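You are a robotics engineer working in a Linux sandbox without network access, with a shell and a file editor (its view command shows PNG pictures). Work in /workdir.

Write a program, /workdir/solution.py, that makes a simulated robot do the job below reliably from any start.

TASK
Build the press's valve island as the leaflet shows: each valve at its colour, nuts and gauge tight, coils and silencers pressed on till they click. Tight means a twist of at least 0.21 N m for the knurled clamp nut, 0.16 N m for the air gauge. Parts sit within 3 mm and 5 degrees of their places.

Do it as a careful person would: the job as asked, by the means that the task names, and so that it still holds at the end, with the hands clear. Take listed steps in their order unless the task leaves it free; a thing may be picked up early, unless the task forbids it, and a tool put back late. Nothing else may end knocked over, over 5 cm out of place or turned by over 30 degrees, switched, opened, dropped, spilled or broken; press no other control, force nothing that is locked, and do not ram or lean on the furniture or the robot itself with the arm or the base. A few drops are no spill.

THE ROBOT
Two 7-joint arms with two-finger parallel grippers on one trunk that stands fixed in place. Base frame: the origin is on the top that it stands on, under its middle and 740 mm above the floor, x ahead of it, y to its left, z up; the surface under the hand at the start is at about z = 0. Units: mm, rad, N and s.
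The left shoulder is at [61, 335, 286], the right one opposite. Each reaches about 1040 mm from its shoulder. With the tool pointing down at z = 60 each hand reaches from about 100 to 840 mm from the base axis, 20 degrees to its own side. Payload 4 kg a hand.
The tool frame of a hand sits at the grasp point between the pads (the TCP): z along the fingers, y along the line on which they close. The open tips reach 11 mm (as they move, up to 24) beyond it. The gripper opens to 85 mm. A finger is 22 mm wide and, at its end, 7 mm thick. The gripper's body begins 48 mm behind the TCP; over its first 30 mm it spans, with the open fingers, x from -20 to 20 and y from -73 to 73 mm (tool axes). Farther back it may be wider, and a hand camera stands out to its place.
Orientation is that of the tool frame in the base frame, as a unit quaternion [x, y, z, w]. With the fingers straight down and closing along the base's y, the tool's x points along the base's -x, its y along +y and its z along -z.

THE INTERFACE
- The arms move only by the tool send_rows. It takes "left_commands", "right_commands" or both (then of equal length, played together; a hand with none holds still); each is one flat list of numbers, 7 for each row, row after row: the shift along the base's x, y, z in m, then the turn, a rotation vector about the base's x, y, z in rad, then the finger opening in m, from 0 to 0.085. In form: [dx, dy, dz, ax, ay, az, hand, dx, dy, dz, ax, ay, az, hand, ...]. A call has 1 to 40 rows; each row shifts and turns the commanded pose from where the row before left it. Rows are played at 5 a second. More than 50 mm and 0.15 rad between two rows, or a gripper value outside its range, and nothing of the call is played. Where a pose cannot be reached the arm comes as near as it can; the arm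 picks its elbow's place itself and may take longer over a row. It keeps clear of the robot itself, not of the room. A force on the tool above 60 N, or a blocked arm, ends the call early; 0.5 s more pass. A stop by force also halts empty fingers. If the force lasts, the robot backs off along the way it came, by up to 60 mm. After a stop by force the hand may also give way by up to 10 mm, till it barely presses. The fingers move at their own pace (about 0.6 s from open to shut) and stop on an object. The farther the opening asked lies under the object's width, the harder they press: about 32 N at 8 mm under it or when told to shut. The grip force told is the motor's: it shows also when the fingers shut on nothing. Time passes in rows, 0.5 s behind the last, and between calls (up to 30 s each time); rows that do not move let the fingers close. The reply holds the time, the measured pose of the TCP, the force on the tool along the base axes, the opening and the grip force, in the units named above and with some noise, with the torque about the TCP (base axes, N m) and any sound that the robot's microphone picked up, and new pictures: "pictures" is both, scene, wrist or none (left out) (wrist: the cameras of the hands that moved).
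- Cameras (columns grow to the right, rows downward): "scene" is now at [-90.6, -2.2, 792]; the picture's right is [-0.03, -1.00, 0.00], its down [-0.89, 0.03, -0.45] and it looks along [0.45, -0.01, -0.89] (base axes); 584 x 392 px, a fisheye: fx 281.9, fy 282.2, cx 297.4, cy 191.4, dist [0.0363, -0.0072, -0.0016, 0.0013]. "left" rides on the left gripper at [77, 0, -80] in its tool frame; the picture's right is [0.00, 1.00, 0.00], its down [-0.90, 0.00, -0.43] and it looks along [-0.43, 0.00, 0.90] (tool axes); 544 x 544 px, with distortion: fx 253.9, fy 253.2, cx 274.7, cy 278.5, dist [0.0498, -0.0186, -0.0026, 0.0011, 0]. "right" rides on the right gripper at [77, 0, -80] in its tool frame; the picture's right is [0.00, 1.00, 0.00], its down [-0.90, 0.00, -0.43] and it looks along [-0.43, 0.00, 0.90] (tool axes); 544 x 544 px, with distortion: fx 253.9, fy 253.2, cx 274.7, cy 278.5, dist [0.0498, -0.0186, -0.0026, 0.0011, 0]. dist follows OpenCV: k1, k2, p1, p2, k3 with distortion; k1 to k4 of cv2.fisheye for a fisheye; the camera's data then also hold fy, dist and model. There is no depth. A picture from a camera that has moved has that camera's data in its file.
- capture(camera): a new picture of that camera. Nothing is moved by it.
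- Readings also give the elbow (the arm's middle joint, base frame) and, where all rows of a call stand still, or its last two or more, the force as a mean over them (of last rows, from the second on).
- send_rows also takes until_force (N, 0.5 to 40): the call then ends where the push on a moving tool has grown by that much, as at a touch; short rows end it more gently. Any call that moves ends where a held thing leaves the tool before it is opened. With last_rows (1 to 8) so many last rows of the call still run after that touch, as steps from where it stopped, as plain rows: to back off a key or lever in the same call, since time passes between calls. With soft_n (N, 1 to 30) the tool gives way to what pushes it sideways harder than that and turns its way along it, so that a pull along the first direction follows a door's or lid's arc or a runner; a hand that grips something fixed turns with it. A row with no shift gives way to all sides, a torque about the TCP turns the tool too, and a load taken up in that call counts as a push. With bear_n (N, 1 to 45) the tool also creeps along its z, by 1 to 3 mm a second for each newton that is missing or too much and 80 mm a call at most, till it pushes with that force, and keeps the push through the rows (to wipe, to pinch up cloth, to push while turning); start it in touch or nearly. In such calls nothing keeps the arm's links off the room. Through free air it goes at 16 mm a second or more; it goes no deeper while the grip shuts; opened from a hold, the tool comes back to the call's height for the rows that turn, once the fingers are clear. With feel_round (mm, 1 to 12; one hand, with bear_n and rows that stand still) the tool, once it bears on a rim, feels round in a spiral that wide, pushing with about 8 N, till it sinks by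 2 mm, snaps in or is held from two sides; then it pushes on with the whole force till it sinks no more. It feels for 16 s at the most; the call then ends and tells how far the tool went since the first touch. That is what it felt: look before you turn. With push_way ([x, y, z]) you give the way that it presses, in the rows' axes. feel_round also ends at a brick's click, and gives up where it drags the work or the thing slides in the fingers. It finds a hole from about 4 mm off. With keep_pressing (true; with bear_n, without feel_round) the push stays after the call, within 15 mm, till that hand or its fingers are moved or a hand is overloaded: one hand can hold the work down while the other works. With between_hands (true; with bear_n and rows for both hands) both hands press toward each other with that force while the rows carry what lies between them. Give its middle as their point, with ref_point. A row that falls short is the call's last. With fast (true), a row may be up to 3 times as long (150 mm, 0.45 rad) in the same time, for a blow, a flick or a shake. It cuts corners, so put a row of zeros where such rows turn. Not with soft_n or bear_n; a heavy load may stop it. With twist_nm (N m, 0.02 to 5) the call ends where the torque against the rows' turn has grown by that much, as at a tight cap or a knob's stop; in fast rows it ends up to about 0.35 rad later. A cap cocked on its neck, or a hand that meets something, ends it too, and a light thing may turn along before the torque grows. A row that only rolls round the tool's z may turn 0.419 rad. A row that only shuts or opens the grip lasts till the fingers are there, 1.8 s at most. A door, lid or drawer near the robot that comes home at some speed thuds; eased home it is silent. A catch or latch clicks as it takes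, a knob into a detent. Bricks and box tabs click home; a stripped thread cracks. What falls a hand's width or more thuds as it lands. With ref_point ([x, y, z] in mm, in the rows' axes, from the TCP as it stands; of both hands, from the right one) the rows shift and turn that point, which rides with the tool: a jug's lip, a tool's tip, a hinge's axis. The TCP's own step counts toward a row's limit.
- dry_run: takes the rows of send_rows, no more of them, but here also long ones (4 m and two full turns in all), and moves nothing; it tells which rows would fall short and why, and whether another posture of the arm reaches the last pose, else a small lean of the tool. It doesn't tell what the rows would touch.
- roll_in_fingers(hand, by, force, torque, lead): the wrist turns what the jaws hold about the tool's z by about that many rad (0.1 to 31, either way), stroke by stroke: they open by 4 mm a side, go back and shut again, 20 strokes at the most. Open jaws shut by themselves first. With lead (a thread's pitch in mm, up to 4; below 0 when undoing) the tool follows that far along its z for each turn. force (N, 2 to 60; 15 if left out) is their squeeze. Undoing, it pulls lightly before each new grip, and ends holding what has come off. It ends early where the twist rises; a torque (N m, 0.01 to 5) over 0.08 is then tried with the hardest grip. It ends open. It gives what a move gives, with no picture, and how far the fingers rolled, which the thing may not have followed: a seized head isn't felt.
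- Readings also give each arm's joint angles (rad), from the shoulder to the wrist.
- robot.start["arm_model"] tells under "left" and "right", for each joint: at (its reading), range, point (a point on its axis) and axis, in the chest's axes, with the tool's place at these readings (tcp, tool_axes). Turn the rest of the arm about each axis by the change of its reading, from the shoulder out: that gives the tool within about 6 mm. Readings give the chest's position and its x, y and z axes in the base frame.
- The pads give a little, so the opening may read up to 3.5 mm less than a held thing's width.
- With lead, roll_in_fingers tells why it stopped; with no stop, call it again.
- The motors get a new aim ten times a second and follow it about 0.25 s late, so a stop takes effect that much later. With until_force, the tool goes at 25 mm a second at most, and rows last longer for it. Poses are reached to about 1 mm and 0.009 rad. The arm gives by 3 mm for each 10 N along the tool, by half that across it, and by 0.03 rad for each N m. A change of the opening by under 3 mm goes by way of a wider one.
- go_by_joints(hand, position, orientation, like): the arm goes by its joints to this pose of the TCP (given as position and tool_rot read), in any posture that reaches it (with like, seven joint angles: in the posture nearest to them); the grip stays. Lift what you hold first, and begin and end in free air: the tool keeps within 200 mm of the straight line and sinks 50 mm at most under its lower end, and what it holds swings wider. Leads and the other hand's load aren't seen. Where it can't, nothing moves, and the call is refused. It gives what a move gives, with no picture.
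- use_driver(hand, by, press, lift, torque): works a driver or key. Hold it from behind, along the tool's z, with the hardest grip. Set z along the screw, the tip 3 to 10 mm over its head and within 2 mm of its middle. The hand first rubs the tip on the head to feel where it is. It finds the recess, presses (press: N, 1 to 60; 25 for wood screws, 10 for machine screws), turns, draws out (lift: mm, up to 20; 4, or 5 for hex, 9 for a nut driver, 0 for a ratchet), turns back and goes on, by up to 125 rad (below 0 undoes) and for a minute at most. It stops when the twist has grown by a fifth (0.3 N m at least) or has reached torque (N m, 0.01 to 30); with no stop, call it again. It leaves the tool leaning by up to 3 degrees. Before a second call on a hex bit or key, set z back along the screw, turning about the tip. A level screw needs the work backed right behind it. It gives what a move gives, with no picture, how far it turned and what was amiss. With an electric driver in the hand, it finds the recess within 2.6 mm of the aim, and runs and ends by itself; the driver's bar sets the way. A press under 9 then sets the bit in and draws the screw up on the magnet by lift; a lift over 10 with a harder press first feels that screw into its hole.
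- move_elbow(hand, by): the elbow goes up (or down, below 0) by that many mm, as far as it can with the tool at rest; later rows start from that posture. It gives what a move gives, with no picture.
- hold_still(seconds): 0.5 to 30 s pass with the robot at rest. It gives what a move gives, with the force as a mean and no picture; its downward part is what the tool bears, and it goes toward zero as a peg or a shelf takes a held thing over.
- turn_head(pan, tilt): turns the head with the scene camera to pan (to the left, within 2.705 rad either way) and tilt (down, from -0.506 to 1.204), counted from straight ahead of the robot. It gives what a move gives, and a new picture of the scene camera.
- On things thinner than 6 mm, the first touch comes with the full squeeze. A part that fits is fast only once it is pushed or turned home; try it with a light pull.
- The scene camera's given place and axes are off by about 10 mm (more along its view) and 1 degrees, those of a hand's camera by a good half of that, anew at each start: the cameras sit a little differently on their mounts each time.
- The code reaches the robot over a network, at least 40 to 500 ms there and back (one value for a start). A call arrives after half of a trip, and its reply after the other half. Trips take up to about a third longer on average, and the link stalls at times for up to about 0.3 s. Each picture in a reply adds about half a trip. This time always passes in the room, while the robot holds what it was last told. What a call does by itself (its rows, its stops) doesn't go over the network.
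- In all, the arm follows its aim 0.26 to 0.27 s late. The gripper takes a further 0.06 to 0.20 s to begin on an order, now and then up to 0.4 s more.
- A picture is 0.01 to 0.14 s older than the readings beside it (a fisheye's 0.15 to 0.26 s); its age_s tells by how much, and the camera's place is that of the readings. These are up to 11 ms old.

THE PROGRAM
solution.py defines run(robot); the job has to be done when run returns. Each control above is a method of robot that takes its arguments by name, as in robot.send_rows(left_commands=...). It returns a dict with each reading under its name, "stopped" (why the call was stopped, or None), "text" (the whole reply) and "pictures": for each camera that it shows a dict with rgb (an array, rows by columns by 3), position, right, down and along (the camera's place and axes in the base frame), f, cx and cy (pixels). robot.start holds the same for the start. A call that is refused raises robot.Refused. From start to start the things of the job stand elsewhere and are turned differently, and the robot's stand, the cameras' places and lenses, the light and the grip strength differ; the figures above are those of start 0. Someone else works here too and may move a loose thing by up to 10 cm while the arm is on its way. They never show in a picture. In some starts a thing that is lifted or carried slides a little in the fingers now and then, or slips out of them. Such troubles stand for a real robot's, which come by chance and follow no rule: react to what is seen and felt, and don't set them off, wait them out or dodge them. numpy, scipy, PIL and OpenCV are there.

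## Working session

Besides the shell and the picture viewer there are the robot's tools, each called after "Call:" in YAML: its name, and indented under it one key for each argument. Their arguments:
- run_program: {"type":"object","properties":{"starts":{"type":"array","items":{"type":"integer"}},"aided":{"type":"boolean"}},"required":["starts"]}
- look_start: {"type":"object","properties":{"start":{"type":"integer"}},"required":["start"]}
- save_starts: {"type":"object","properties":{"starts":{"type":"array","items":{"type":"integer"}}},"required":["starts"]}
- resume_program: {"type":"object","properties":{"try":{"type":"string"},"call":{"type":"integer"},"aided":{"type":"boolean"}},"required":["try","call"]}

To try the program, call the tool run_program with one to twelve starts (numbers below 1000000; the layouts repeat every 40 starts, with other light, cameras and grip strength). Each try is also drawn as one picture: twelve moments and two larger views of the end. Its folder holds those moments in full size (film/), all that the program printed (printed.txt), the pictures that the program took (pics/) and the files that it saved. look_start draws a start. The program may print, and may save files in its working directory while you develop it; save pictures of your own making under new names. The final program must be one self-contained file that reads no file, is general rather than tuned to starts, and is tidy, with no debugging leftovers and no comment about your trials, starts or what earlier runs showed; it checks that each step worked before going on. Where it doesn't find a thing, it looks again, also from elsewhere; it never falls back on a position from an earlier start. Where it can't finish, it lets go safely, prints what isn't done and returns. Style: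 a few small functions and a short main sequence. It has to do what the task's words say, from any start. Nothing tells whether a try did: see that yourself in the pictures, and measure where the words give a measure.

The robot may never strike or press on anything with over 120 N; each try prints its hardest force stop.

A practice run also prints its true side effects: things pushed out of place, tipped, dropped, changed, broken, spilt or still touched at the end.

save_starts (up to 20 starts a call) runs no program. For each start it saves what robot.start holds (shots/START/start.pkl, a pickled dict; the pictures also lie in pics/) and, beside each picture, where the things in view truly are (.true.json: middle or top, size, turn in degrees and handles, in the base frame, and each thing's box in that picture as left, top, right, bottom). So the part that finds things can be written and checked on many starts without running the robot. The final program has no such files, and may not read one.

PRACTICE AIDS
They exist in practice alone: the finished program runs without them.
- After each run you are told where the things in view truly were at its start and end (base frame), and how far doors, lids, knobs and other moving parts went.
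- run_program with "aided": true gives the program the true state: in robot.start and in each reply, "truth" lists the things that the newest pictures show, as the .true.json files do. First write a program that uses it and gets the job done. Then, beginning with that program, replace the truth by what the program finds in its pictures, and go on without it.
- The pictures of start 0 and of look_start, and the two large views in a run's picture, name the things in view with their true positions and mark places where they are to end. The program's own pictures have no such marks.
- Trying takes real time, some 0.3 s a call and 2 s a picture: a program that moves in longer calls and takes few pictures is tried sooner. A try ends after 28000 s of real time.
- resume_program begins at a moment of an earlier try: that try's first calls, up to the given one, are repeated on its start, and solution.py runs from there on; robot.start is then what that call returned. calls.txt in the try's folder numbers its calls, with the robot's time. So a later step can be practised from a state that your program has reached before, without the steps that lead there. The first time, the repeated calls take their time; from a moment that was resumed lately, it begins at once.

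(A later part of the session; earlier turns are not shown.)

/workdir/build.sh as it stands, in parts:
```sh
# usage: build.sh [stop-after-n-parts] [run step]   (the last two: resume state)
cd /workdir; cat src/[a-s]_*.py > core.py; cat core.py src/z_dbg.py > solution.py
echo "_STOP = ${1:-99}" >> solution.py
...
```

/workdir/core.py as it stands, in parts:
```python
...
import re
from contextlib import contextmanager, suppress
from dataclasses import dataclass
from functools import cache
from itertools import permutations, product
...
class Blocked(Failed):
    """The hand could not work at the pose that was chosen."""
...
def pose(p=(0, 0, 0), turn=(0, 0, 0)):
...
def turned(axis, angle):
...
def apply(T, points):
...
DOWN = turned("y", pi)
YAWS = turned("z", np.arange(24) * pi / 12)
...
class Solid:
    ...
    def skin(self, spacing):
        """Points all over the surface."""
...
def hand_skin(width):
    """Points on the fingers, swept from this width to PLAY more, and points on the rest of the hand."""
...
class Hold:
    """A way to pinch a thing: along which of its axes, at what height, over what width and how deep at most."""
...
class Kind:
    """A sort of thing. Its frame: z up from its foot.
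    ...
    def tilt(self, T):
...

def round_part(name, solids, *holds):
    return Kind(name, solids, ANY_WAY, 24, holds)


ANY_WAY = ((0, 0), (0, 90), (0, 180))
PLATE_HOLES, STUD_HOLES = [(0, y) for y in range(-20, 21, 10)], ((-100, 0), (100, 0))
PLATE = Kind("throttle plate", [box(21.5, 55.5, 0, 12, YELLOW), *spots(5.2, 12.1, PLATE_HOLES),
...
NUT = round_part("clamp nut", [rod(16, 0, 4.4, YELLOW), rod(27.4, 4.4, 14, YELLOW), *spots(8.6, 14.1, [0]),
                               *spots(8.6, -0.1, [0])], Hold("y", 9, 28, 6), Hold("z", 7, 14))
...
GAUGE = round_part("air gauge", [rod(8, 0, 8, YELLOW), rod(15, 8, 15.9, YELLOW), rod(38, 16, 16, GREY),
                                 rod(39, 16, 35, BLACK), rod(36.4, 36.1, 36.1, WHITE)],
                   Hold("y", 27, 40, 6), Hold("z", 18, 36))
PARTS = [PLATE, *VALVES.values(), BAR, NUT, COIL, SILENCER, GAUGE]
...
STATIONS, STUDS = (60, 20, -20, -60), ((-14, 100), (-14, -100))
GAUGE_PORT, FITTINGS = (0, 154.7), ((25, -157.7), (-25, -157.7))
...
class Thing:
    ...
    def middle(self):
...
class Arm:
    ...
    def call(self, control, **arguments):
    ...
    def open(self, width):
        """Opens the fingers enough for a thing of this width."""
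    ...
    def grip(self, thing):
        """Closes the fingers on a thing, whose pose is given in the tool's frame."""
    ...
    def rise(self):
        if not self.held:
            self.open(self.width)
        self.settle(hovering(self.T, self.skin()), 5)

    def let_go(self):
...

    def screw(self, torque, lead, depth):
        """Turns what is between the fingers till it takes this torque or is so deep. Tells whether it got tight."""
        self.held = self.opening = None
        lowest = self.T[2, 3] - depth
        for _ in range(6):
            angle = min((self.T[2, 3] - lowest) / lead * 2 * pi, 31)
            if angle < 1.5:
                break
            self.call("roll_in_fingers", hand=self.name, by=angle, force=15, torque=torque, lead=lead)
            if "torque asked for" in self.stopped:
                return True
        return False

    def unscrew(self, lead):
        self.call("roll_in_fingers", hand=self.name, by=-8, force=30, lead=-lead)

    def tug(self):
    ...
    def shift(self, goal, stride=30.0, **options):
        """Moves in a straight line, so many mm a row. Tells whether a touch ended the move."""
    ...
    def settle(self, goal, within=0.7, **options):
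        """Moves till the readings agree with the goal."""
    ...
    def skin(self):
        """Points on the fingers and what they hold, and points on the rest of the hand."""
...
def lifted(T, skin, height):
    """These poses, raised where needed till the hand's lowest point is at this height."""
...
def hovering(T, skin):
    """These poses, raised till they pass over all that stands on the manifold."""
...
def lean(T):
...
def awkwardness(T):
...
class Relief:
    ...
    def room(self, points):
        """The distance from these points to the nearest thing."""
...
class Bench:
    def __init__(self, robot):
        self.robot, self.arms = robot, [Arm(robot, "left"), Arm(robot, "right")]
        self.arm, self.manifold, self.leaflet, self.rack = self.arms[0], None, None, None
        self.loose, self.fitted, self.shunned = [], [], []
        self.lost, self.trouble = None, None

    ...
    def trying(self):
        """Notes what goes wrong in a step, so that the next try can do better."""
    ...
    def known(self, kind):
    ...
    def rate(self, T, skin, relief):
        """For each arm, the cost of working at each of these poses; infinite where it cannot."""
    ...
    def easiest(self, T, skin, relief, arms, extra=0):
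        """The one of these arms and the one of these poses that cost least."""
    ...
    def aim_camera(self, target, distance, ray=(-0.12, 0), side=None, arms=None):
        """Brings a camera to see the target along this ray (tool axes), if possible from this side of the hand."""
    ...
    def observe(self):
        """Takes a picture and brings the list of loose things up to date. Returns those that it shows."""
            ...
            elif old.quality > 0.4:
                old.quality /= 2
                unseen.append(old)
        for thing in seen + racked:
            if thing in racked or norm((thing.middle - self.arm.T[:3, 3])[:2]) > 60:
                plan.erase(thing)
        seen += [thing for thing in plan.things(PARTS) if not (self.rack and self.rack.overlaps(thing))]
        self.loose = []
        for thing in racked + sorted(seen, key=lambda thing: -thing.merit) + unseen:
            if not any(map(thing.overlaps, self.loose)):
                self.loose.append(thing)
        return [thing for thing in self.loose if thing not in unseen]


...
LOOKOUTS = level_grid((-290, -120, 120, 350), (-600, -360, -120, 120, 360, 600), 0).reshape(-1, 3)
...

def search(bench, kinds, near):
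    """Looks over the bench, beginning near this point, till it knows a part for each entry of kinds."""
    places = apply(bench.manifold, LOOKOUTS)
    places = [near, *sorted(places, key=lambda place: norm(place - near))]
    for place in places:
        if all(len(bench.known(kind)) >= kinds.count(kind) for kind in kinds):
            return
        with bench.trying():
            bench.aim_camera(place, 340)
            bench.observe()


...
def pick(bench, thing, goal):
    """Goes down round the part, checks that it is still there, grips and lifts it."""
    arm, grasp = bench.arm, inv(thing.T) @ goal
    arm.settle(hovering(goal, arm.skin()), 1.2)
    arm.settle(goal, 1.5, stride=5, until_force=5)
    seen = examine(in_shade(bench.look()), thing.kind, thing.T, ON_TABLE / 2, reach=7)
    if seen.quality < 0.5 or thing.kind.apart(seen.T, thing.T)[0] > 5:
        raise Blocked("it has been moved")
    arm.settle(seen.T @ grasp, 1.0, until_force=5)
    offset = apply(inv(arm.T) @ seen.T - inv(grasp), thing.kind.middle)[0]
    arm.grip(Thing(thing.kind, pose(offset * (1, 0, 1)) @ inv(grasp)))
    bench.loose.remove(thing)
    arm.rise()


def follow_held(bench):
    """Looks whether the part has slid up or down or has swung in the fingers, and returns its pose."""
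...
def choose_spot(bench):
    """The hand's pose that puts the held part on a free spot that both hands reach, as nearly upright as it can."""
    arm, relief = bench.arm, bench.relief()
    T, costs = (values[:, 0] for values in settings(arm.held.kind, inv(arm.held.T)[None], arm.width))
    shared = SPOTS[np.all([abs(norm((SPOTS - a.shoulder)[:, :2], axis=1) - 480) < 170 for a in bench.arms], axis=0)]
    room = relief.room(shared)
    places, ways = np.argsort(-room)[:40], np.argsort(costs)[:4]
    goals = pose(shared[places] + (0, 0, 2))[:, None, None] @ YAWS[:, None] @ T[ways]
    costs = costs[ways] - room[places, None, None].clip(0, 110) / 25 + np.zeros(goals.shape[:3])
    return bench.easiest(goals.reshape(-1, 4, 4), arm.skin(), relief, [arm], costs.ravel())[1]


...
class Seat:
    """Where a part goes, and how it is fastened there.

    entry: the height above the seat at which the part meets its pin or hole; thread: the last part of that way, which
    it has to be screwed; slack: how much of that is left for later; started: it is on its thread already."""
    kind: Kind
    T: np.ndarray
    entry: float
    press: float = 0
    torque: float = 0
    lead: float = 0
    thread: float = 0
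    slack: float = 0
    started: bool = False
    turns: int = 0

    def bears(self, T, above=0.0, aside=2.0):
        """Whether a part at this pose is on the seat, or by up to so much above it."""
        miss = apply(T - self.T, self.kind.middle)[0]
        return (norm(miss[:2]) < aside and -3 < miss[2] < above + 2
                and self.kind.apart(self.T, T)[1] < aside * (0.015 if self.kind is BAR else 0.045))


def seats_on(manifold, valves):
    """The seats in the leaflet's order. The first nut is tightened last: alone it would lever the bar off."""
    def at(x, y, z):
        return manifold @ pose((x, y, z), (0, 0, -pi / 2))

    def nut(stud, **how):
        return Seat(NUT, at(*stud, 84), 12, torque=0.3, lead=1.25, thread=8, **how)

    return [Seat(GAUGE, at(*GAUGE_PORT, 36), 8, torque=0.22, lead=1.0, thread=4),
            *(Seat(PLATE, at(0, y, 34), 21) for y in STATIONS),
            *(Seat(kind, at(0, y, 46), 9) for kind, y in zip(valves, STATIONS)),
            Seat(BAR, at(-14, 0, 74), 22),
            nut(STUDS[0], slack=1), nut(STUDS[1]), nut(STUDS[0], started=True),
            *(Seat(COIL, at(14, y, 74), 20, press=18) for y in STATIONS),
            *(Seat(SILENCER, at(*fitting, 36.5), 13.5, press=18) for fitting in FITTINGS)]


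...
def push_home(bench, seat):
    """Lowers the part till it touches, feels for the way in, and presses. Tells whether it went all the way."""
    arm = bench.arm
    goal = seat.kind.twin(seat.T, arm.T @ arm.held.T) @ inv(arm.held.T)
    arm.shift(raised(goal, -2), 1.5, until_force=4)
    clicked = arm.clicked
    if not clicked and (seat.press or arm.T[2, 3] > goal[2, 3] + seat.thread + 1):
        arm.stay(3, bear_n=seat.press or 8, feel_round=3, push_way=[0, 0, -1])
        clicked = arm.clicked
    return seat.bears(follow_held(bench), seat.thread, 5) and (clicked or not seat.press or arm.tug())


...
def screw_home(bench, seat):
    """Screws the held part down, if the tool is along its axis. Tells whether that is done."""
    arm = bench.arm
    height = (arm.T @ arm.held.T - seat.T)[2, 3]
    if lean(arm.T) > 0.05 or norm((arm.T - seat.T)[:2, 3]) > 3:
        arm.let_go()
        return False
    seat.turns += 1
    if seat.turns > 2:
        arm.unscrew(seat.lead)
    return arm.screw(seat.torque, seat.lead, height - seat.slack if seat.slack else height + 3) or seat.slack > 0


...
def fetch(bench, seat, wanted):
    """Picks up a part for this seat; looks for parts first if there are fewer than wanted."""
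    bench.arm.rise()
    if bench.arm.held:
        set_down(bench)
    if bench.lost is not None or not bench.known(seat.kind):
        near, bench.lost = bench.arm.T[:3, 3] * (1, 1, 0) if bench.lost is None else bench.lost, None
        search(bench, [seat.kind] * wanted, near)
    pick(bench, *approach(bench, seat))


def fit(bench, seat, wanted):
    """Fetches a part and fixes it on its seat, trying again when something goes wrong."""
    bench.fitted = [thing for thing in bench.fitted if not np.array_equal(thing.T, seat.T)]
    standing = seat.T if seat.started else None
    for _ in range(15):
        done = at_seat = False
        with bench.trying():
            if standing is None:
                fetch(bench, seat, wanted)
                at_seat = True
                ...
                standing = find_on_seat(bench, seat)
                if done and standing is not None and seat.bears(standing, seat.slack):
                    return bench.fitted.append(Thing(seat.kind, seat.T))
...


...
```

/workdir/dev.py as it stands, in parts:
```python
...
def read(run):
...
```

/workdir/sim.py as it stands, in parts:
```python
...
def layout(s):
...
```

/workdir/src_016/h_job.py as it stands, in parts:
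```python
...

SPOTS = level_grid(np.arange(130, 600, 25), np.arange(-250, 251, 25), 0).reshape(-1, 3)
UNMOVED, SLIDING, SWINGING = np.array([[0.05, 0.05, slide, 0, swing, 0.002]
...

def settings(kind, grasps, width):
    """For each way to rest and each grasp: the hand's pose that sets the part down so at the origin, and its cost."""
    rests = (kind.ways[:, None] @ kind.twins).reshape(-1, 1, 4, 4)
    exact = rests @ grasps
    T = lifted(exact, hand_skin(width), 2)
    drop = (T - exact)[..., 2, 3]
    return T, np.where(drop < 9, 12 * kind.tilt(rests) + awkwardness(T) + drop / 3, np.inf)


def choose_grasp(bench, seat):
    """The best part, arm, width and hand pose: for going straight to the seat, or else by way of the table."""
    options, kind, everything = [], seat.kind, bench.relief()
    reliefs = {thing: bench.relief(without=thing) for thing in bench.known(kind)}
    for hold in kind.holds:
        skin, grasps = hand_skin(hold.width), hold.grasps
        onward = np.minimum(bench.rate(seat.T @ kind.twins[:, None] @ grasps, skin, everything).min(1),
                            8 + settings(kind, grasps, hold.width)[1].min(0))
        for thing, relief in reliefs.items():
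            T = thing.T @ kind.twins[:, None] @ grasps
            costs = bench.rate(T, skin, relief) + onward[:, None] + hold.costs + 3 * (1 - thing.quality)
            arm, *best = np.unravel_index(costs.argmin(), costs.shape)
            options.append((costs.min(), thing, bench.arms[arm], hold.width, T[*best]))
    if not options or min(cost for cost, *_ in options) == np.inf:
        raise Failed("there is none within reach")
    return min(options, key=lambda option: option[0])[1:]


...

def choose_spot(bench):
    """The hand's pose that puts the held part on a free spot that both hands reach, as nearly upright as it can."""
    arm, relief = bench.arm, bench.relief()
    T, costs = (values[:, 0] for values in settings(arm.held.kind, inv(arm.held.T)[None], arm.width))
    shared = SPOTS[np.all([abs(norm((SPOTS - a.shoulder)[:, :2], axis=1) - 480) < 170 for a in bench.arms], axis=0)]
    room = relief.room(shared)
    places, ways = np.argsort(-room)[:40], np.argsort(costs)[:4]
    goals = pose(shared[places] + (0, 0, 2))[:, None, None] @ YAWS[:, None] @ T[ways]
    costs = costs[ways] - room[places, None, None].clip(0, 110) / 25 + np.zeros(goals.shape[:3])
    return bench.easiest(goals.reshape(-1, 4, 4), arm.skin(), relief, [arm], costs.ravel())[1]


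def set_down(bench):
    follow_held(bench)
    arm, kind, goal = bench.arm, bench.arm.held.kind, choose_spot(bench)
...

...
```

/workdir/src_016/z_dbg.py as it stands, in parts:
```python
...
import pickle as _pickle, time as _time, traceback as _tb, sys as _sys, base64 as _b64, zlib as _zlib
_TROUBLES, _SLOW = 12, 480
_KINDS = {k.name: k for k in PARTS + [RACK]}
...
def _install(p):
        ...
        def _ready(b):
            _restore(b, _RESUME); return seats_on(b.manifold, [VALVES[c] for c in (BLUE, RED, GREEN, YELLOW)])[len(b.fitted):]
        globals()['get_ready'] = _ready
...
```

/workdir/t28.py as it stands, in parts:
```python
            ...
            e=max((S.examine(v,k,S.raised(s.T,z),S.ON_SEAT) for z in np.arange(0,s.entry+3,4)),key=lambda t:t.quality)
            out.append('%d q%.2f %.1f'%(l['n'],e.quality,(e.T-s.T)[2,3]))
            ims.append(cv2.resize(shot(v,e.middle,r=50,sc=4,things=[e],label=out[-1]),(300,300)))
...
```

```bash
cd /workdir; python3 - <<'E'
def sub(p,*pairs):
    s=open(p).read()
    for a,b in pairs:
        assert s.count(a)==1,(p,a,s.count(a)); s=s.replace(a,b)
    open(p,'w').write(s)
sub('src/d_models.py',
('''def round_part(name, solids, *holds):
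    return Kind(name, solids, ANY_WAY, 24, holds)


ANY_WAY = ((0, 0), (0, 90), (0, 180))
''','''def round_part(name, solids, *holds, tilts=(0, 90, 180)):
    return Kind(name, solids, tuple((0, tilt) for tilt in tilts), 24, holds)


'''),
('''Hold("y", 27, 40, 6), Hold("z", 18, 36))''','''Hold("y", 27, 40, 6), Hold("z", 18, 36), tilts=(0, 45, 90, 180))'''))
sub('src/f_arm.py',
('''        self.settle(hovering(self.T, self.skin()), 5)
''','''        goal = hovering(self.T, self.skin())
        if goal[2, 3] > self.T[2, 3] + 5 and self.shift(goal):
            raise Blocked("the hand is held back")
'''),
('''    def screw(self, torque, lead, depth):
        """Turns what is between the fingers till it takes this torque or is so deep. Tells whether it got tight."""
        self.held = self.opening = None
        lowest = self.T[2, 3] - depth
        for _ in range(6):
            angle = min((self.T[2, 3] - lowest) / lead * 2 * pi, 31)
            if angle < 1.5:
                break
            self.call("roll_in_fingers", hand=self.name, by=angle, force=15, torque=torque, lead=lead)
            if "torque asked for" in self.stopped:
                return True
        return False

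    def unscrew(self, lead):
        self.call("roll_in_fingers", hand=self.name, by=-8, force=30, lead=-lead)
''','''    def screw(self, axis, lead, torque, depth, spare=0.0):
        """Screws what is between the fingers down by depth (up, if negative), and on by up to spare mm.

        Ends early where it takes the torque, and tells whether it did."""
        self.held, top, sense, gone = None, self.T[2, 3], np.sign(depth + spare), 0.0
        while (angle := (abs(depth + spare) - gone) / lead * 2 * pi) > 1:
            reply = self.call("roll_in_fingers", hand=self.name, by=float(sense * min(angle, 10)), force=15,
                              torque=torque if sense > 0 else 3 * torque, lead=float(sense * lead))
            self.opening, rolled = self.gap, abs(reply["fingers rolled"])
            gone += rolled * lead / (2 * pi)
            if self.stopped or rolled < 0.5:
                return "torque asked for" in self.stopped
            yaw = np.arctan2(-self.T[0, 1], self.T[1, 1])
            self.settle(pose((*axis, top - sense * min(gone, abs(depth))), (0, 0, yaw)) @ DOWN, 1.2, until_force=5)
        return False
'''))
sub('src/g_bench.py',
('''racked + sorted(seen, key=lambda thing: -thing.merit) + unseen:''','''racked + sorted(seen + unseen, key=lambda thing: -thing.merit):'''),
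('''self.lost, self.trouble = None, None''','''self.lost, self.trouble, self.searches = None, None, 0'''))
sub('src/h_job.py',
('''    """Looks over the bench, beginning near this point, till it knows a part for each entry of kinds."""
    places = apply(bench.manifold, LOOKOUTS)
    places = [near, *sorted(places, key=lambda place: norm(place - near))]
    for place in places:
        if all(len(bench.known(kind)) >= kinds.count(kind) for kind in kinds):
            return
        with bench.trying():
            bench.aim_camera(place, 340)
            bench.observe()
''','''    """Looks over the bench, beginning near this point and each time from another side, till it knows enough parts."""
    bench.searches += 1
    side = turned("z", 2.4 * bench.searches)[:3, 0]
    places = sorted(apply(bench.manifold, LOOKOUTS) + 40 * side, key=lambda place: norm(place - near))
    for number, place in enumerate([near, *places]):
        for closer in (False, True):
            doubtful = [thing for thing in bench.loose if thing.quality < 0.7 and norm(thing.middle - place) < 250]
            if len(bench.known(kind)) >= wanted:
                return
            with bench.trying():
                if not closer:
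                    bench.aim_camera(place, 340, side=side[:2] / 4)
                    bench.observe()
                elif doubtful:
                    bench.aim_camera(max(doubtful, key=lambda thing: thing.gain).middle, 200)
                    bench.observe()
'''),
('def search(bench, kinds, near):','def search(bench, kind, wanted, near):'),
('search(bench, [seat.kind] * wanted, near)','search(bench, seat.kind, wanted, near)'),
('seen.quality < 0.5 or thing.kind.apart','seen.quality < 0.4 or thing.kind.apart'),
('''    costs = costs[ways] - room[places, None, None].clip(0, 110) / 25 + np.zeros(goals.shape[:3])
''','''    from_behind = np.roll(bench.rate(goals, arm.skin(), relief).min(0), len(YAWS) // 2, axis=1).clip(0, 10)
    costs = costs[ways] - room[places, None, None].clip(0, 110) / 25 + from_behind
'''),
('''    """The hand's pose that puts the held part on a free spot that both hands reach, as nearly upright as it can."""''',
 '''    """The hand's pose that puts the held part down as nearly upright as it can, where it can be taken from behind."""'''),
('''    it has to be screwed; slack: how much of that is left for later; started: it is on its thread already."""''',
 '''    it has to be screwed; slack: how much of that is left for later; started: it is on its thread already; heights:
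    the range in which the camera sees it when it sits right."""'''),
('''    turns: int = 0

    def bears(self, T, above=0.0, aside=2.0):
        """Whether a part at this pose is on the seat, or by up to so much above it."""
        miss = apply(T - self.T, self.kind.middle)[0]
        return (norm(miss[:2]) < aside and -3 < miss[2] < above + 2
''','''    heights: tuple = (-3, 3)
    tries: int = 0

    def height(self, T):
        return apply(T - self.T, self.kind.middle)[0, 2]

    def bears(self, T, above=0.0, aside=2.0):
        """Whether a part at this pose is on the seat, or by up to so much above it."""
        miss = apply(T - self.T, self.kind.middle)[0]
        return (norm(miss[:2]) < aside and -4 < miss[2] < above + 2.5
'''),
('''    def nut(stud, **how):
        return Seat(NUT, at(*stud, 84), 12, torque=0.3, lead=1.25, thread=8, **how)

    return [Seat(GAUGE, at(*GAUGE_PORT, 36), 8, torque=0.22, lead=1.0, thread=4),''','''    def nut(stud, heights=(-3, 2), **how):
        return Seat(NUT, at(*stud, 84), 12, torque=0.3, lead=1.25, thread=7.3, heights=heights, **how)

    return [Seat(GAUGE, at(*GAUGE_PORT, 36), 8, torque=0.22, lead=1.0, thread=3.2, heights=(-3, 2)),'''),
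('nut(STUDS[0], slack=1),','nut(STUDS[0], slack=1.1, heights=(-0.7, 2.2)),'),
('20, press=18) for','20, press=18, heights=(-3, 4.5)) for'),
('13.5, press=18) for','13.5, press=18, heights=(-3, 4.5)) for'),
('goal[2, 3] + seat.thread + 1):','goal[2, 3] + seat.thread + 1.5):'),
('''    return seat.bears(follow_held(bench), seat.thread, 5) and''','''    return seat.bears(follow_held(bench), seat.thread + 2 * bool(seat.press), 5) and'''),
('''    """Screws the held part down, if the tool is along its axis. Tells whether that is done."""
    arm = bench.arm
    height = (arm.T @ arm.held.T - seat.T)[2, 3]
    if lean(arm.T) > 0.05 or norm((arm.T - seat.T)[:2, 3]) > 3:
        arm.let_go()
        return False
    seat.turns += 1
    if seat.turns > 2:
        arm.unscrew(seat.lead)
    return arm.screw(seat.torque, seat.lead, height - seat.slack if seat.slack else height + 3) or seat.slack > 0
''','''    """Screws the held part to its height, if the tool is along its axis. Tells whether that is done."""
    arm, height = bench.arm, seat.height(bench.arm.T @ bench.arm.held.T)
    if lean(arm.T) > 0.05 or norm((arm.T - seat.T)[:2, 3]) > 3:
        arm.let_go()
        return False
    screw = partial(arm.screw, seat.T[:2, 3], seat.lead, seat.torque)
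    height = seat.thread if height > seat.thread - 1.5 else height
    seat.tries += 1
    if seat.tries % 3 == 0:
        screw(-seat.lead)
        height += seat.lead
    if seat.slack:
        return not screw(height - seat.slack)
    return screw(max(height, 0), spare=3)
'''),
('''standing is not None and seat.bears(standing, seat.slack):''','''standing is not None and seat.heights[0] < seat.height(standing) < seat.heights[1]:'''),
)
sub('src/a_geom.py',('from functools import cache','from functools import cache, partial'),('contextmanager, suppress','contextmanager'))
E
sh build.sh; grep -n "suppress" core.py; sed -i "s/out.append('%d q%.2f %.1f'%(l\['n'\],e.quality,(e.T-s.T)\[2,3\]))/tr=[t for t in v.truth if w in t['name'] and np.linalg.norm((t['centre']-s.T[:3,3])[:2])<5]; out.append('%d q%.2f %.1f (%s)'%(l['n'],e.quality,(e.T-s.T)[2,3],tr and tr[0]['foot_top_z'][0]-s.T[2,3]))/" t28.py; python3 t28.py '016*' nut seat 10 12;  python3 t28.py '016*' gauge seat 0 0
```

```text
016_start0 275 q0.99 1.0 (1.0) | 297 q0.99 -0.3 (0.0) | 306 q0.98 -0.8 (0.0)
016_start1 292 q0.99 7.6 (7.0) | 307 q0.94 -2.6 (-4.0)
016_start11 
016_start12 282 q1.00 1.2 (1.0000000000000284) | 303 q0.98 -0.2 (2.842170943040401e-14) | 310 q0.98 0.2 (2.842170943040401e-14)
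016_start17 313 q0.96 0.1 (1.4210854715202004e-14) | 335 q1.00 7.4 (7.000000000000014) | 346 q0.99 -0.3 (1.4210854715202004e-14) | 354 q0.98 0.1 (1.4210854715202004e-14)
016_start2 322 q1.00 7.7 (7.000000000000014) | 333 q0.99 -1.6 (-0.9999999999999858) | 359 q0.96 8.2 (8.000000000000014) | 373 q0.06 -3.4 ([]) | 376 q0.09 -5.7 ([]) | 378 q0.05 8.4 ([])
016_start22 350 q0.99 7.5 (7.000000000000028) | 362 q0.96 1.2 (1.0000000000000284) | 384 q0.99 -0.5 (2.842170943040401e-14) | 394 q0.78 0.2 (2.842170943040401e-14)
016_start3 293 q0.98 -0.7 (1.4210854715202004e-14) | 316 q1.00 0.1 (1.4210854715202004e-14) | 323 q0.96 -0.1 (1.4210854715202004e-14)
016_start4 289 q0.96 -3.1 (-1.9999999999999858) | 292 q0.97 -2.9 (-1.9999999999999858) | 294 q0.95 -1.5 (-1.9999999999999858)
016_start6 280 q0.97 6.9 (7.000000000000014) | 289 q0.98 -0.4 (1.4210854715202004e-14) | 309 q0.99 7.1 (7.000000000000014) | 319 q0.94 -1.3 (-0.9999999999999858) | 327 q0.96 -0.1 (1.4210854715202004e-14)
016_start8 330 q0.98 6.8 (7.000000000000014) | 339 q1.00 1.5 (2.000000000000014) | 366 q0.99 6.6 (7.000000000000014) | 380 q1.00 -0.3 (1.4210854715202004e-14) | 388 q0.96 0.1 (1.4210854715202004e-14)
016_start9 
016_start0 70 q0.95 -1.0 (0.0)
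016_start1 72 q0.97 0.4 (0.0)
016_start11 
016_start12 66 q0.99 0.0 (1.4210854715202004e-14)
016_start17 76 q0.97 2.9 (3.000000000000007) | 85 q0.93 0.1 ([])
016_start2 72 q0.98 -0.3 (7.105427357601002e-15)
016_start22 71 q0.97 -0.5 (1.4210854715202004e-14)
016_start3 68 q0.98 0.3 (7.105427357601002e-15)
016_start4 71 q0.95 1.2 (7.105427357601002e-15)
016_start6 69 q0.98 -1.6 (7.105427357601002e-15)
016_start8 104 q0.94 4.9 (3.000000000000007) | 114 q0.93 -0.1 (7.105427357601002e-15)
016_start9 74 q0.97 1.0 (7.105427357601002e-15)
```

```bash
cd /workdir; cat t21.py; (timeout 550 python3 sim2.py "range(0,30,2)" > /tmp/a.txt 2>&1 & timeout 550 python3 sim2.py "range(1,30,2)" > /tmp/b.txt 2>&1; wait); cut -c1-200 /tmp/a.txt /tmp/b.txt
```

```text
"prior in-hand pose against truth at the first look after each grip"
from rv import *
import glob
def firsts(pat):
  for run in sorted(p.split('/')[1] for p in glob.glob('runs/'+pat)):
    fresh=False
    for l in read(run):
        if l['call']=='fit': continue
        if 'grip' in l['stack']: fresh=True
        if fresh and 'follow_held' in l['stack']: fresh=False; yield run,l['n']
def true_of(v,kind,T):
    c=[t for t in v.truth if all(w in t['name'] for w in kind.name.split())]
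    m=S.apply(T,kind.middle)[0]
    c=[t for t in c if np.linalg.norm(t['centre']-m)<30]
    return min(c,key=lambda t:np.linalg.norm(t['centre']-m)) if c else None
if __name__=='__main__':
  for run,n in firsts(sys.argv[1]):
    b,v=at(run,n); a=b.arm; k=a.held.kind; was=a.T@a.held.T; t=true_of(v,k,was); T=S.follow_held(b)
    d=None if t is None else (t['centre']-S.apply(was,k.middle)[0])@a.T[:3,:3]
    e=S.apply(T-was,k.middle)[0]@a.T[:3,:3]; ang=np.degrees(k.apart(T,was)[1]); q=S.judge(v,k,was).quality
    odd=t is not None and (np.linalg.norm(d)>1.6 or abs(t['tilt']-np.degrees(k.tilt(was)))>2) or np.linalg.norm(e)>1 or ang>1.5 or q<0.7
    if odd or len(sys.argv)>2: print(run[4:],n,k.name.split()[-1],'w%d l%.0f'%(a.width,np.degrees(S.lean(a.T))),'true',d,t and t['tilt'],'prior tilt %.0f q%.2f'%(np.degrees(k.tilt(was)),q),'est',e,'%.0f q%.2f'%(ang,a.held.quality))
4 valve [ 180. -273.    0.] t89 w22 l0 >l0 at 431,120; t89 w22 l30 >l60 at 447,137; t0 w56 l0 SEAT l0 2.4s
6 valve [  61. -156.    0.] t89 w56 l0 >l0 at 350,-23; t89 w56 l0 >l0 at 355,-45; t89 w56 l30 >l60 at 355,-10; t0 w56 l0 SEAT l0 3.1s
6 bar [434. 492.   0.] t89 w10 l0 >l0 at 380,225; t89 w10 l0 >l0 at 380,225; t89 w10 l0 >l0 at 380,225; t89 w10 l0 >l0 at 380,225; t89 w10 l0 >l0 at 380,225; 9.0s
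8 valve [121. 251.   0.] t89 w56 l30 >l30 at 396,215; t89 w56 l45 >l45 at 391,218; t0 w56 l0 SEAT l0 1.9s
12 valve [ 160. -172.    0.] t89 w56 l0 >l0 at 426,-153; t89 w56 l0 >l0 at 425,-152; t89 w56 l0 >l0 at 425,-151; t89 w56 l0 >l0 at 425,-150; t89 w56 l0 >l0 at 434,-151; 3.8s
12 valve [ 169. -539.    0.] t89 w56 l15 >l15 at 426,-143; t89 w56 l45 >l45 at 429,-111; t0 w56 l0 SEAT l0 1.8s
12 coil [ 231. -444.    0.] t89 w32 l15 >l0 at 429,-198; t89 w32 l0 >l0 at 430,-199; t89 w22 l30 SEAT l60 9.8s
14 valve [444. 503.   0.] t89 w56 l0 >l0 at 401,121; t89 w56 l45 >l45 at 401,-37; t0 w22 l0 SEAT l0 2.1s
16 plate [149. 480.   0.] t89 w12 l15 >l15 at 381,78; t89 w12 l0 >l0 at 380,74; t89 w56 l30 >l60 at 355,-6; t0 w56 l0 SEAT l0 6.0s
16 valve [356. 350.   0.] t89 w56 l0 >l0 at 376,71; t89 w56 l30 >l60 at 380,14; t0 w56 l0 SEAT l0 2.4s
16 valve [267. 492.   0.] t89 w56 l0 >l0 at 383,78; t89 w56 l45 >l45 at 355,-11; t0 w56 l0 SEAT l0 2.4s
5 valve [ 292. -561.    0.] t89 w56 l0 >l0 at 475,50; t89 w56 l0 >l0 at 475,50; t89 w56 l0 >l0 at 475,50; t89 w56 l0 >l0 at 475,50; t89 w56 l0 >l0 at 475,50; 4.4s
7 valve [ 76. -82.   0.] there is none within reach 0.2s
11 valve [121. 251.   0.] there is none within reach 0.3s
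13 valve [ 224. -332.    0.] t89 w22 l0 >l0 at 382,170; t89 w22 l30 >l60 at 355,-14; t0 w56 l0 SEAT l0 2.9s
13 bar [458. 481.   0.] t89 w10 l0 >l0 at 380,224; t89 w10 l0 >l0 at 380,225; t89 w10 l0 >l0 at 380,225; t89 w10 l0 >l0 at 379,224; t89 w10 l0 >l0 at 379,224; 10.5s
15 valve [114.  28.   0.] there is none within reach 0.5s
17 valve [207. 340.   0.] t89 w56 l0 >l0 at 400,123; t89 w56 l0 >l0 at 405,120; t89 w56 l30 >l60 at 438,-139; t0 w56 l0 SEAT l0 3.5s
17 valve [ 137. -493.    0.] t89 w56 l15 >l15 at 406,131; t89 w56 l30 >l60 at 422,-112; t0 w22 l0 SEAT l0 2.8s
17 bar [480. 547.   0.] t89 w10 l0 >l0 at 404,199; t89 w10 l0 >l0 at 404,-24; t89 w10 l0 >l0 at 405,-24; t89 w10 l0 >l0 at 405,-24; t89 w10 l0 >l0 at 405,-24; 9.1s
17 coil [169. 349.   0.] t89 w32 l15 >l0 at 404,151; t89 w32 l0 >l0 at 405,-75; t89 w22 l30 SEAT l60 9.7s
```

```bash
cd /workdir; cat > ed.py <<'E'
def sub(p,*pairs):
    s=open(p).read()
    for a,b in pairs:
        assert s.count(a)==1,(p,a,s.count(a)); s=s.replace(a,b)
    open(p,'w').write(s)
def cut(p,start,end,new):
    s=open(p).read(); i=s.index(start); j=s.index(end,i+len(start)); open(p,'w').write(s[:i]+new+s[j:])
E
python3 - <<'E'
from ed import *
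cut('src/h_job.py','def settings(','def choose_grasp','''def settings(kind, grasps, width):
    """The ways to set the part down at the origin: its poses, and for each grasp the hand's pose and the cost."""
    rests = (kind.ways[:, None] @ kind.twins).reshape(-1, 1, 4, 4)
    exact = rests @ grasps
    T = lifted(exact, hand_skin(width), 2)
    drop = (T - exact)[..., 2, 3]
    return rests, T, np.where(drop < 9, 12 * kind.tilt(rests) + awkwardness(T) + drop / 3, np.inf)


@cache
def setting_costs(kind, hold):
    return settings(kind, hold.grasps, hold.width)[2].min(0)


def next_grip(kind, rest):
    """The hand's pose and skin for the grip that is best for standing the part up from this rest."""
    options = []
    for hold in kind.holds:
        skin, T = hand_skin(hold.width), rest @ kind.twins[:, None] @ hold.grasps
        costs = awkwardness(T) + setting_costs(kind, hold) + hold.costs + 99 * (lifted(T, skin, 1.5) - T)[..., 2, 3]
        options.append((costs.min(), T.reshape(-1, 4, 4)[costs.argmin()], skin))
    return min(options, key=lambda option: option[0])[1:]


''')
sub('src/h_job.py',('8 + settings(kind, grasps, hold.width)[1].min(0))','8 + setting_costs(kind, hold))'))
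cut('src/h_job.py','def choose_spot(','def set_down','''def choose_spot(bench):
    """The hand's pose that puts the held part down as nearly upright as it can, with room for the next grip."""
    arm, kind, relief = bench.arm, bench.arm.held.kind, bench.relief()
    rests, T, costs = (values[:, 0] for values in settings(kind, inv(arm.held.T)[None], arm.width))
    shared = SPOTS[np.all([abs(norm((SPOTS - a.shoulder)[:, :2], axis=1) - 480) < 170 for a in bench.arms], axis=0)]
    room = relief.room(shared)
    roomiest, ways = np.argsort(-room)[:40], np.argsort(costs)[:4]
    places = pose(shared[roomiest] + (0, 0, 2))[:, None] @ YAWS
    later = [bench.rate(places @ grip, skin, relief).min(0) for grip, skin in (next_grip(kind, r) for r in rests[ways])]
    costs = costs[ways] + np.dstack(later).clip(0, 8) - room[roomiest, None, None].clip(0, 110) / 25
    return bench.easiest((places[:, :, None] @ T[ways]).reshape(-1, 4, 4), arm.skin(), relief, [arm], costs.ravel())[1]


''')
E
sh build.sh; (timeout 570 python3 sim2.py "[5,6,12,13,22,25]" > /tmp/a.txt 2>&1 & timeout 570 python3 sim2.py "[17,28,4,16,8,0]" > /tmp/b.txt 2>&1; wait); cut -c1-200 /tmp/a.txt /tmp/b.txt
```

```text
5 bar [ 186. -572.    0.] t89 w10 l0 >l0 at 480,150; t89 w10 l0 >l0 at 479,150; t89 w10 l0 >l0 at 479,150; t89 w10 l0 >l0 at 479,150; t89 w10 l0 >l0 at 479,150; 11.9s
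6 valve [ 158. -426.    0.] t157 w22 l52 >l60 at 355,-19; t90 w22 l45 >l45 at 351,162; t0 w56 l0 SEAT l0 3.5s
6 bar [129. 539.   0.] t89 w10 l15 >l15 at 382,227; t89 w10 l0 >l0 at 380,224; t89 w10 l0 >l0 at 380,224; t89 w10 l0 >l0 at 380,224; t89 w10 l0 >l0 at 380,224; 10.0s
12 valve [162.  72.   0.] t89 w56 l0 >l0 at 433,-153; t89 w56 l45 >l45 at 426,-37; t0 w22 l0 SEAT l0 3.1s
12 bar [267. 530.   0.] t89 w10 l0 >l0 at 430,-149; t89 w10 l0 >l0 at 429,-150; t89 w10 l0 >l0 at 429,-150; t89 w10 l0 >l0 at 429,-150; t89 w10 l0 >l0 at 429,-150; 11.4s
13 bar [ 407. -504.    0.] t89 w10 l0 >l0 at 379,224; t89 w10 l0 >l0 at 380,225; t89 w10 l0 >l0 at 380,225; t89 w10 l0 >l0 at 380,225; t89 w10 l0 >l0 at 380,225; 11.2s
22 plate [325. 354.   0.] t89 w56 l30 >l30 at 133,-39; t89 w56 l30 >l30 at 133,-39; t89 w56 l30 >l30 at 133,-39; t89 w56 l30 >l30 at 133,-39; t89 w56 l30 >l30 at 133,-39; 11.5s
22 valve [ 442. -374.    0.] t89 w56 l30 >l30 at 129,24; t89 w56 l30 >l30 at 129,24; t89 w56 l30 >l30 at 129,24; t90 w56 l30 >l30 at 129,24; t90 w56 l30 >l30 at 129,24; 7.2s
22 valve [134. -67.   0.] t89 w22 l30 >l30 at 132,25; t90 w22 l30 >l30 at 132,25; t90 w22 l30 >l30 at 132,25; t90 w22 l30 >l30 at 132,25; t90 w22 l30 >l30 at 132,25; 7.1s
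22 bar [378. 386.   0.] t89 w10 l0 >l0 at 129,25; t89 w10 l0 >l0 at 130,-25; t89 w10 l0 >l0 at 130,-25; t89 w10 l0 >l0 at 130,-25; t89 w10 l0 >l0 at 130,-25; 10.2s
22 nut [151. -26.   0.] t180 w28 l30 >l30 at 128,-31; t179 w28 l30 >l30 at 131,-31; t179 w28 l30 >l30 at 131,-31; t179 w28 l30 >l30 at 131,-31; t179 w28 l30 >l30 at 131,-31; 16.6s
22 coil [237. 565.   0.] t180 w22 l45 >l47 at 135,9; t90 w22 l30 no hand can get there 7.4s
25 valve [123.  65.   0.] t89 w56 l0 >l0 at 408,103; t89 w56 l45 >l45 at 466,-106; t0 w56 l0 SEAT l0 3.2s
25 valve [121. 251.   0.] there is none within reach 0.2s
25 bar [389. 539.   0.] t89 w10 l0 >l0 at 454,-100; t89 w10 l0 >l0 at 455,-99; t89 w10 l0 >l0 at 455,-100; t89 w10 l0 >l0 at 455,-99; t89 w10 l0 >l0 at 455,-100; 11.3s
('gauge', 1) [0, 0, 0, 0, 0, 0]
('gauge', 2) [0, 0, 0, 0, 0, 0]
('gauge', 3) [1, 1, 1, 1, 1, 1]
('plate', 1) [1, 1, 1, 1, 'X', 1]
('plate', 2) [0, 0, 1, 0, 0, 0]
('valve', 1) [1, 1, 2, 1, 'X', 2]
('valve', 2) [1, 0, 0, 0, 0, 'X']
('valve', 3) [1, 0, 0, 0, 0, 1]
('valve', 4) [0, 0, 0, 1, 'X', 0]
('valve', 5) [1, 2, 1, 1, 1, 1]
('bar', 1) ['X', 'X', 'X', 'X', 'X', 'X']
('nut', 1) [0, 0, 0, 1, 0, 0]
('nut', 2) [1, 1, 1, 1, 'X', 1]
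('coil', 1) [0, 0, 0, 0, 1, 1]
('coil', 2) [1, 1, 1, 1, 'X', 1]
('silencer', 1) [0, 0, 1, 1, 1, 1]
('silencer', 2) [1, 1, 1, 1, 1, 1]
17 bar [ 186. -572.    0.] t89 w10 l0 >l0 at 405,-75; t89 w10 l0 >l0 at 405,-75; t89 w10 l0 >l0 at 405,-75; t89 w10 l0 >l0 at 405,-75; t89 w10 l0 >l0 at 405,-75; 11.0s
28 bar [129. 539.   0.] t89 w10 l15 >l15 at 406,196; t89 w10 l0 >l0 at 405,199; t89 w10 l0 >l0 at 405,200; t89 w10 l0 >l0 at 405,200; t89 w10 l0 >l0 at 405,200; 10.0s
4 valve [ 295. -413.    0.] t157 w22 l52 >l60 at 445,132; t90 w22 l45 >l45 at 436,136; t0 w56 l0 SEAT l0 3.5s
4 bar [267. 530.   0.] t89 w10 l0 >l0 at 430,200; t89 w10 l0 >l0 at 429,200; t89 w10 l0 >l0 at 429,200; t89 w10 l0 >l0 at 429,200; t89 w10 l0 >l0 at 429,200; 10.1s
16 bar [123. 561.   0.] t89 w10 l15 >l15 at 383,224; t89 w10 l0 >l0 at 379,225; t89 w10 l0 >l0 at 379,225; t89 w10 l0 >l0 at 379,225; t89 w10 l0 >l0 at 379,225; 10.3s
8 valve [ 83. 210.   0.] t157 w56 l49 >l45 at 390,243; t90 w56 l45 >l45 at 368,231; t0 w56 l0 SEAT l0 3.0s
8 bar [252. 242.   0.] t89 w10 l0 >l0 at 354,225; t89 w10 l0 >l0 at 355,225; t89 w10 l0 >l0 at 355,225; t89 w10 l0 >l0 at 355,225; t89 w10 l0 >l0 at 355,225; 11.1s
0 bar [318. 322.   0.] t89 w10 l0 >l0 at 430,199; t89 w10 l0 >l0 at 430,200; t89 w10 l0 >l0 at 430,200; t89 w10 l0 >l0 at 430,200; t89 w10 l0 >l0 at 430,200; 10.3s
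('gauge', 1) [0, 0, 0, 0, 0, 0]
('gauge', 2) [1, 0, 0, 0, 0, 0]
('gauge', 3) [1, 1, 1, 1, 1, 1]
('plate', 1) [1, 1, 1, 1, 1, 1]
('plate', 2) [0, 0, 0, 1, 0, 0]
('valve', 1) [1, 1, 1, 1, 1, 1]
('valve', 2) [0, 0, 0, 1, 0, 1]
('valve', 3) [0, 1, 0, 0, 0, 0]
('valve', 4) [1, 0, 1, 1, 1, 0]
('valve', 5) [1, 1, 2, 1, 2, 1]
('bar', 1) ['X', 'X', 'X', 'X', 'X', 'X']
('nut', 1) [0, 0, 0, 0, 1, 0]
('nut', 2) [1, 1, 1, 1, 1, 1]
('coil', 1) [0, 1, 0, 0, 0, 0]
('coil', 2) [1, 1, 1, 1, 1, 1]
('silencer', 1) [1, 0, 1, 1, 1, 1]
('silencer', 2) [1, 1, 1, 1, 1, 1]
```

```bash
cd /workdir; timeout 560 python3 t21.py '016_start[1246]' 2>&1 | cut -c1-160
```

```text
start1 178 valve w22 l15 true [ 1.1 -0.2  0.1] 0 prior tilt 0 q0.70 est [-0.7 -0.   2.4] 0 q0.80
start1 280 nut w28 l0 true [ 0.2  0.5 -0.4] 2 prior tilt 0 q0.74 est [-0.  -0.  -1.1] 0 q1.00
start1 465 nut w28 l0 true [ 0.  -0.2  4.1] 1 prior tilt 0 q0.12 est [-0.   0.   4.1] 0 q0.98
start2 60 gauge w40 l0 true [0.4 0.3 2.8] 0 prior tilt 0 q0.12 est [ 0.  -0.1  3.9] 0 q0.94
start2 83 plate w56 l0 true [-1.8 -0.4  0.1] 0 prior tilt 0 q0.56 est [-0.4 -0.1 -0.3] 0 q0.99
start4 98 plate w56 l0 true [ 0.   0.5 -1.3] 0 prior tilt 0 q0.56 est [-0.5 -0.1 -0.3] 0 q0.99
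start4 364 nut w28 l0 true [-0.4 -0.4 -0.3] 2 prior tilt 0 q0.72 est [-0.  -0.  -1.1] 0 q0.97
start4 443 nut w28 l0 true [-1.   0.5 -1. ] 2 prior tilt 0 q0.47 est [-0.  -0.  -1.8] 0 q0.97
start6 196 valve w56 l0 true [-2.2  0.1 -0. ] 0 prior tilt 0 q0.75 est [-0.3 -0.  -0.2] 0 q0.91
start6 250 bar w18 l0 true [0.1 0.1 0.1] 0 prior tilt 0 q0.53 est [-0.1 -0.3  0.1] 0 q0.80
start6 269 nut w28 l0 true [-0.5 -0.2 -0.1] 1 prior tilt 0 q0.68 est [-0.  -0.  -0.6] 0 q0.83
start6 339 coil w22 l0 true [ 1.8 -0.2  0.1] 0 prior tilt 0 q0.47 est [-0.4 -0.   1.7] 5 q0.78
start6 362 coil w22 l0 true [ 1.2  0.1 -0. ] 0 prior tilt 0 q0.65 est [ 0.  -0.   0.9] 0 q0.83
start6 380 coil w22 l0 true [ 2.1  0.2 -0.1] 1 prior tilt 0 q0.62 est [ 0.  -0.   1.1] 0 q0.77
```

```bash
cd /workdir; python3 - <<'E'
from ed import *
sub('src/h_job.py',('np.argsort(-room)[:40]','np.argsort(-room)[:100]'),('[:, None] @ YAWS\n','[:, None] @ YAWS[::2]\n'),
('''    costs = costs[ways] + np.dstack(later).clip(0, 8) - room[roomiest, None, None].clip(0, 110) / 25
''','''    costs = (costs[ways] + np.dstack(later).clip(0, 8) * (kind.tilt(rests[ways]) > 1)
             - room[roomiest, None, None].clip(0, 110) / 25)
'''))
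E
sh build.sh; (timeout 570 python3 sim2.py "[22,5,12]" > /tmp/a.txt 2>&1 & timeout 570 python3 sim2.py "[25,17,28]" > /tmp/b.txt 2>&1; wait); cut -c1-200 /tmp/a.txt /tmp/b.txt | grep -v "^('.*\[[01], [01], [01]\]"; python3 - <<'E'
from sim import *
b=layout(22); print(b.manifold[:3,3], b.leaflet[:3,3]); print([(t.kind.name[:6],*t.middle[:2].round()) for t in b.loose if abs(t.middle[1])<330])
E
```

```text
22 plate [ 269. -425.    0.] t89 w56 l30 >l30 at 137,-12; t89 w56 l30 >l30 at 137,-12; t89 w56 l30 >l30 at 137,-12; t89 w56 l30 >l30 at 137,-12; t89 w56 l30 >l30 at 137,-12; 14.2s
22 bar [ 186. -572.    0.] t89 w10 l0 >l0 at 130,-25; t89 w10 l0 >l0 at 130,-25; t89 w10 l0 >l0 at 130,-25; t89 w10 l0 >l0 at 130,-25; t89 w10 l0 >l0 at 130,-25; 12.4s
22 nut [159. 162.   0.] t180 w28 l30 >l30 at 153,18; t179 w28 l30 >l30 at 153,-6; t179 w28 l30 >l30 at 155,-6; t179 w28 l30 >l30 at 155,-6; t179 w28 l30 >l30 at 155,-6; 17.5s
5 plate [ 433. -184.    0.] t89 w12 l0 >l0 at 455,24; t89 w56 l30 >l60 at 487,62; t0 w56 l0 SEAT l0 6.4s
12 valve [162.  72.   0.] t89 w56 l0 >l0 at 432,-154; t89 w56 l45 >l45 at 391,231; t0 w56 l0 SEAT l0 3.2s
('plate', 1) ['X', 2, 1]
('valve', 1) [1, 1, 2]
('bar', 1) ['X', 1, 1]
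('nut', 2) ['X', 1, 1]
17 valve [ 158. -426.    0.] t89 w56 l30 >l30 at 409,-83; t89 w56 l45 >l45 at 405,111; t0 w56 l0 SEAT l0 3.3s
28 valve [ 226. -471.    0.] t157 w22 l52 >l60 at 379,-19; t90 w22 l30 >l60 at 405,85; t0 w56 l0 SEAT l0 3.9s
('valve', 1) [1, 2, 1]
('valve', 5) [1, 1, 2]
[275.  50.   0.] [171.  -9.   0.]
[('coil', np.float64(115.0), np.float64(-246.0)), ('coil', np.float64(190.0), np.float64(-190.0)), ('coil', np.float64(234.0), np.float64(-230.0)), ('clamp ', np.float64(391.0), np.float64(-124.0)), ('clamp ', np.float64(460.0), np.float64(-301.0)), ('red va', np.float64(366.0), np.float64(296.0)), ('thrott', np.float64(109.0), np.float64(218.0)), ('silenc', np.float64(355.0), np.float64(-270.0)), ('silenc', np.float64(416.0), np.float64(-236.0))]
```

```bash
cd /workdir; python3 - <<'E'
from ed import *
cut('src/h_job.py','''    shared = SPOTS[np.all''','''    return bench.easiest((places''','''    arms_in_reach = sum(abs(norm((SPOTS - a.shoulder)[:, :2], axis=1) - 480) < 170 for a in bench.arms)
    merits = relief.room(SPOTS).clip(0, 110) / 25 + 1.5 * arms_in_reach
    spots, ways = np.argsort(-merits)[:100], np.argsort(costs)[:4]
    places = pose(SPOTS[spots] + (0, 0, 2))[:, None] @ YAWS[::2]
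    later = [bench.rate(places @ grip, skin, relief).min(0) for grip, skin in (next_grip(kind, r) for r in rests[ways])]
    costs = costs[ways] + np.dstack(later).clip(0, 8) * (kind.tilt(rests[ways]) > 1) - merits[spots, None, None]
''')
sub('src/h_job.py',('np.arange(130, 600, 25), np.arange(-250, 251, 25)','np.arange(130, 560, 30), np.arange(-420, 421, 35)'))
E
sh build.sh; (timeout 570 python3 sim2.py "[22,5,12]" > /tmp/a.txt 2>&1 & timeout 570 python3 sim2.py "[25,21,28]" > /tmp/b.txt 2>&1; wait); cut -c1-200 /tmp/a.txt /tmp/b.txt | grep -v "^('.*\[[01], [01], [01]\]"
```

```text
5 plate [ 433. -184.    0.] t89 w12 l0 >l0 at 460,-35; t89 w56 l30 >l60 at 467,-22; t0 w56 l0 SEAT l0 6.2s
12 valve [162.  72.   0.] t89 w56 l0 >l0 at 432,-144; t89 w56 l45 >l45 at 429,21; t0 w56 l0 SEAT l0 3.6s
('plate', 1) [1, 2, 1]
('valve', 1) [1, 1, 2]
21 valve [330. 394.   0.] t89 w56 l0 >l0 at 487,-135; t89 w56 l45 >l45 at 501,-146; t0 w22 l0 SEAT l0 3.9s
28 valve [ 226. -471.    0.] t157 w22 l52 >l60 at 549,-439; t90 w22 l30 >l60 at 550,-434; t0 w22 l0 SEAT l0 3.6s
('valve', 1) [1, 2, 1]
('valve', 5) [1, 1, 2]
```

```bash
cd /workdir; python3 - <<'E'
from ed import *
sub('src/z_dbg.py',('_TROUBLES, _SLOW = 12, 480','_TROUBLES, _SLOW = 16, 650'),('[len(b.fitted):]','[len(b.fitted) + (len(b.fitted) > 12):]'))
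E
sh build.sh; python3 -c "import solution"; python3 -m pyflakes core.py 2>/dev/null
```

```text
(no output)
```

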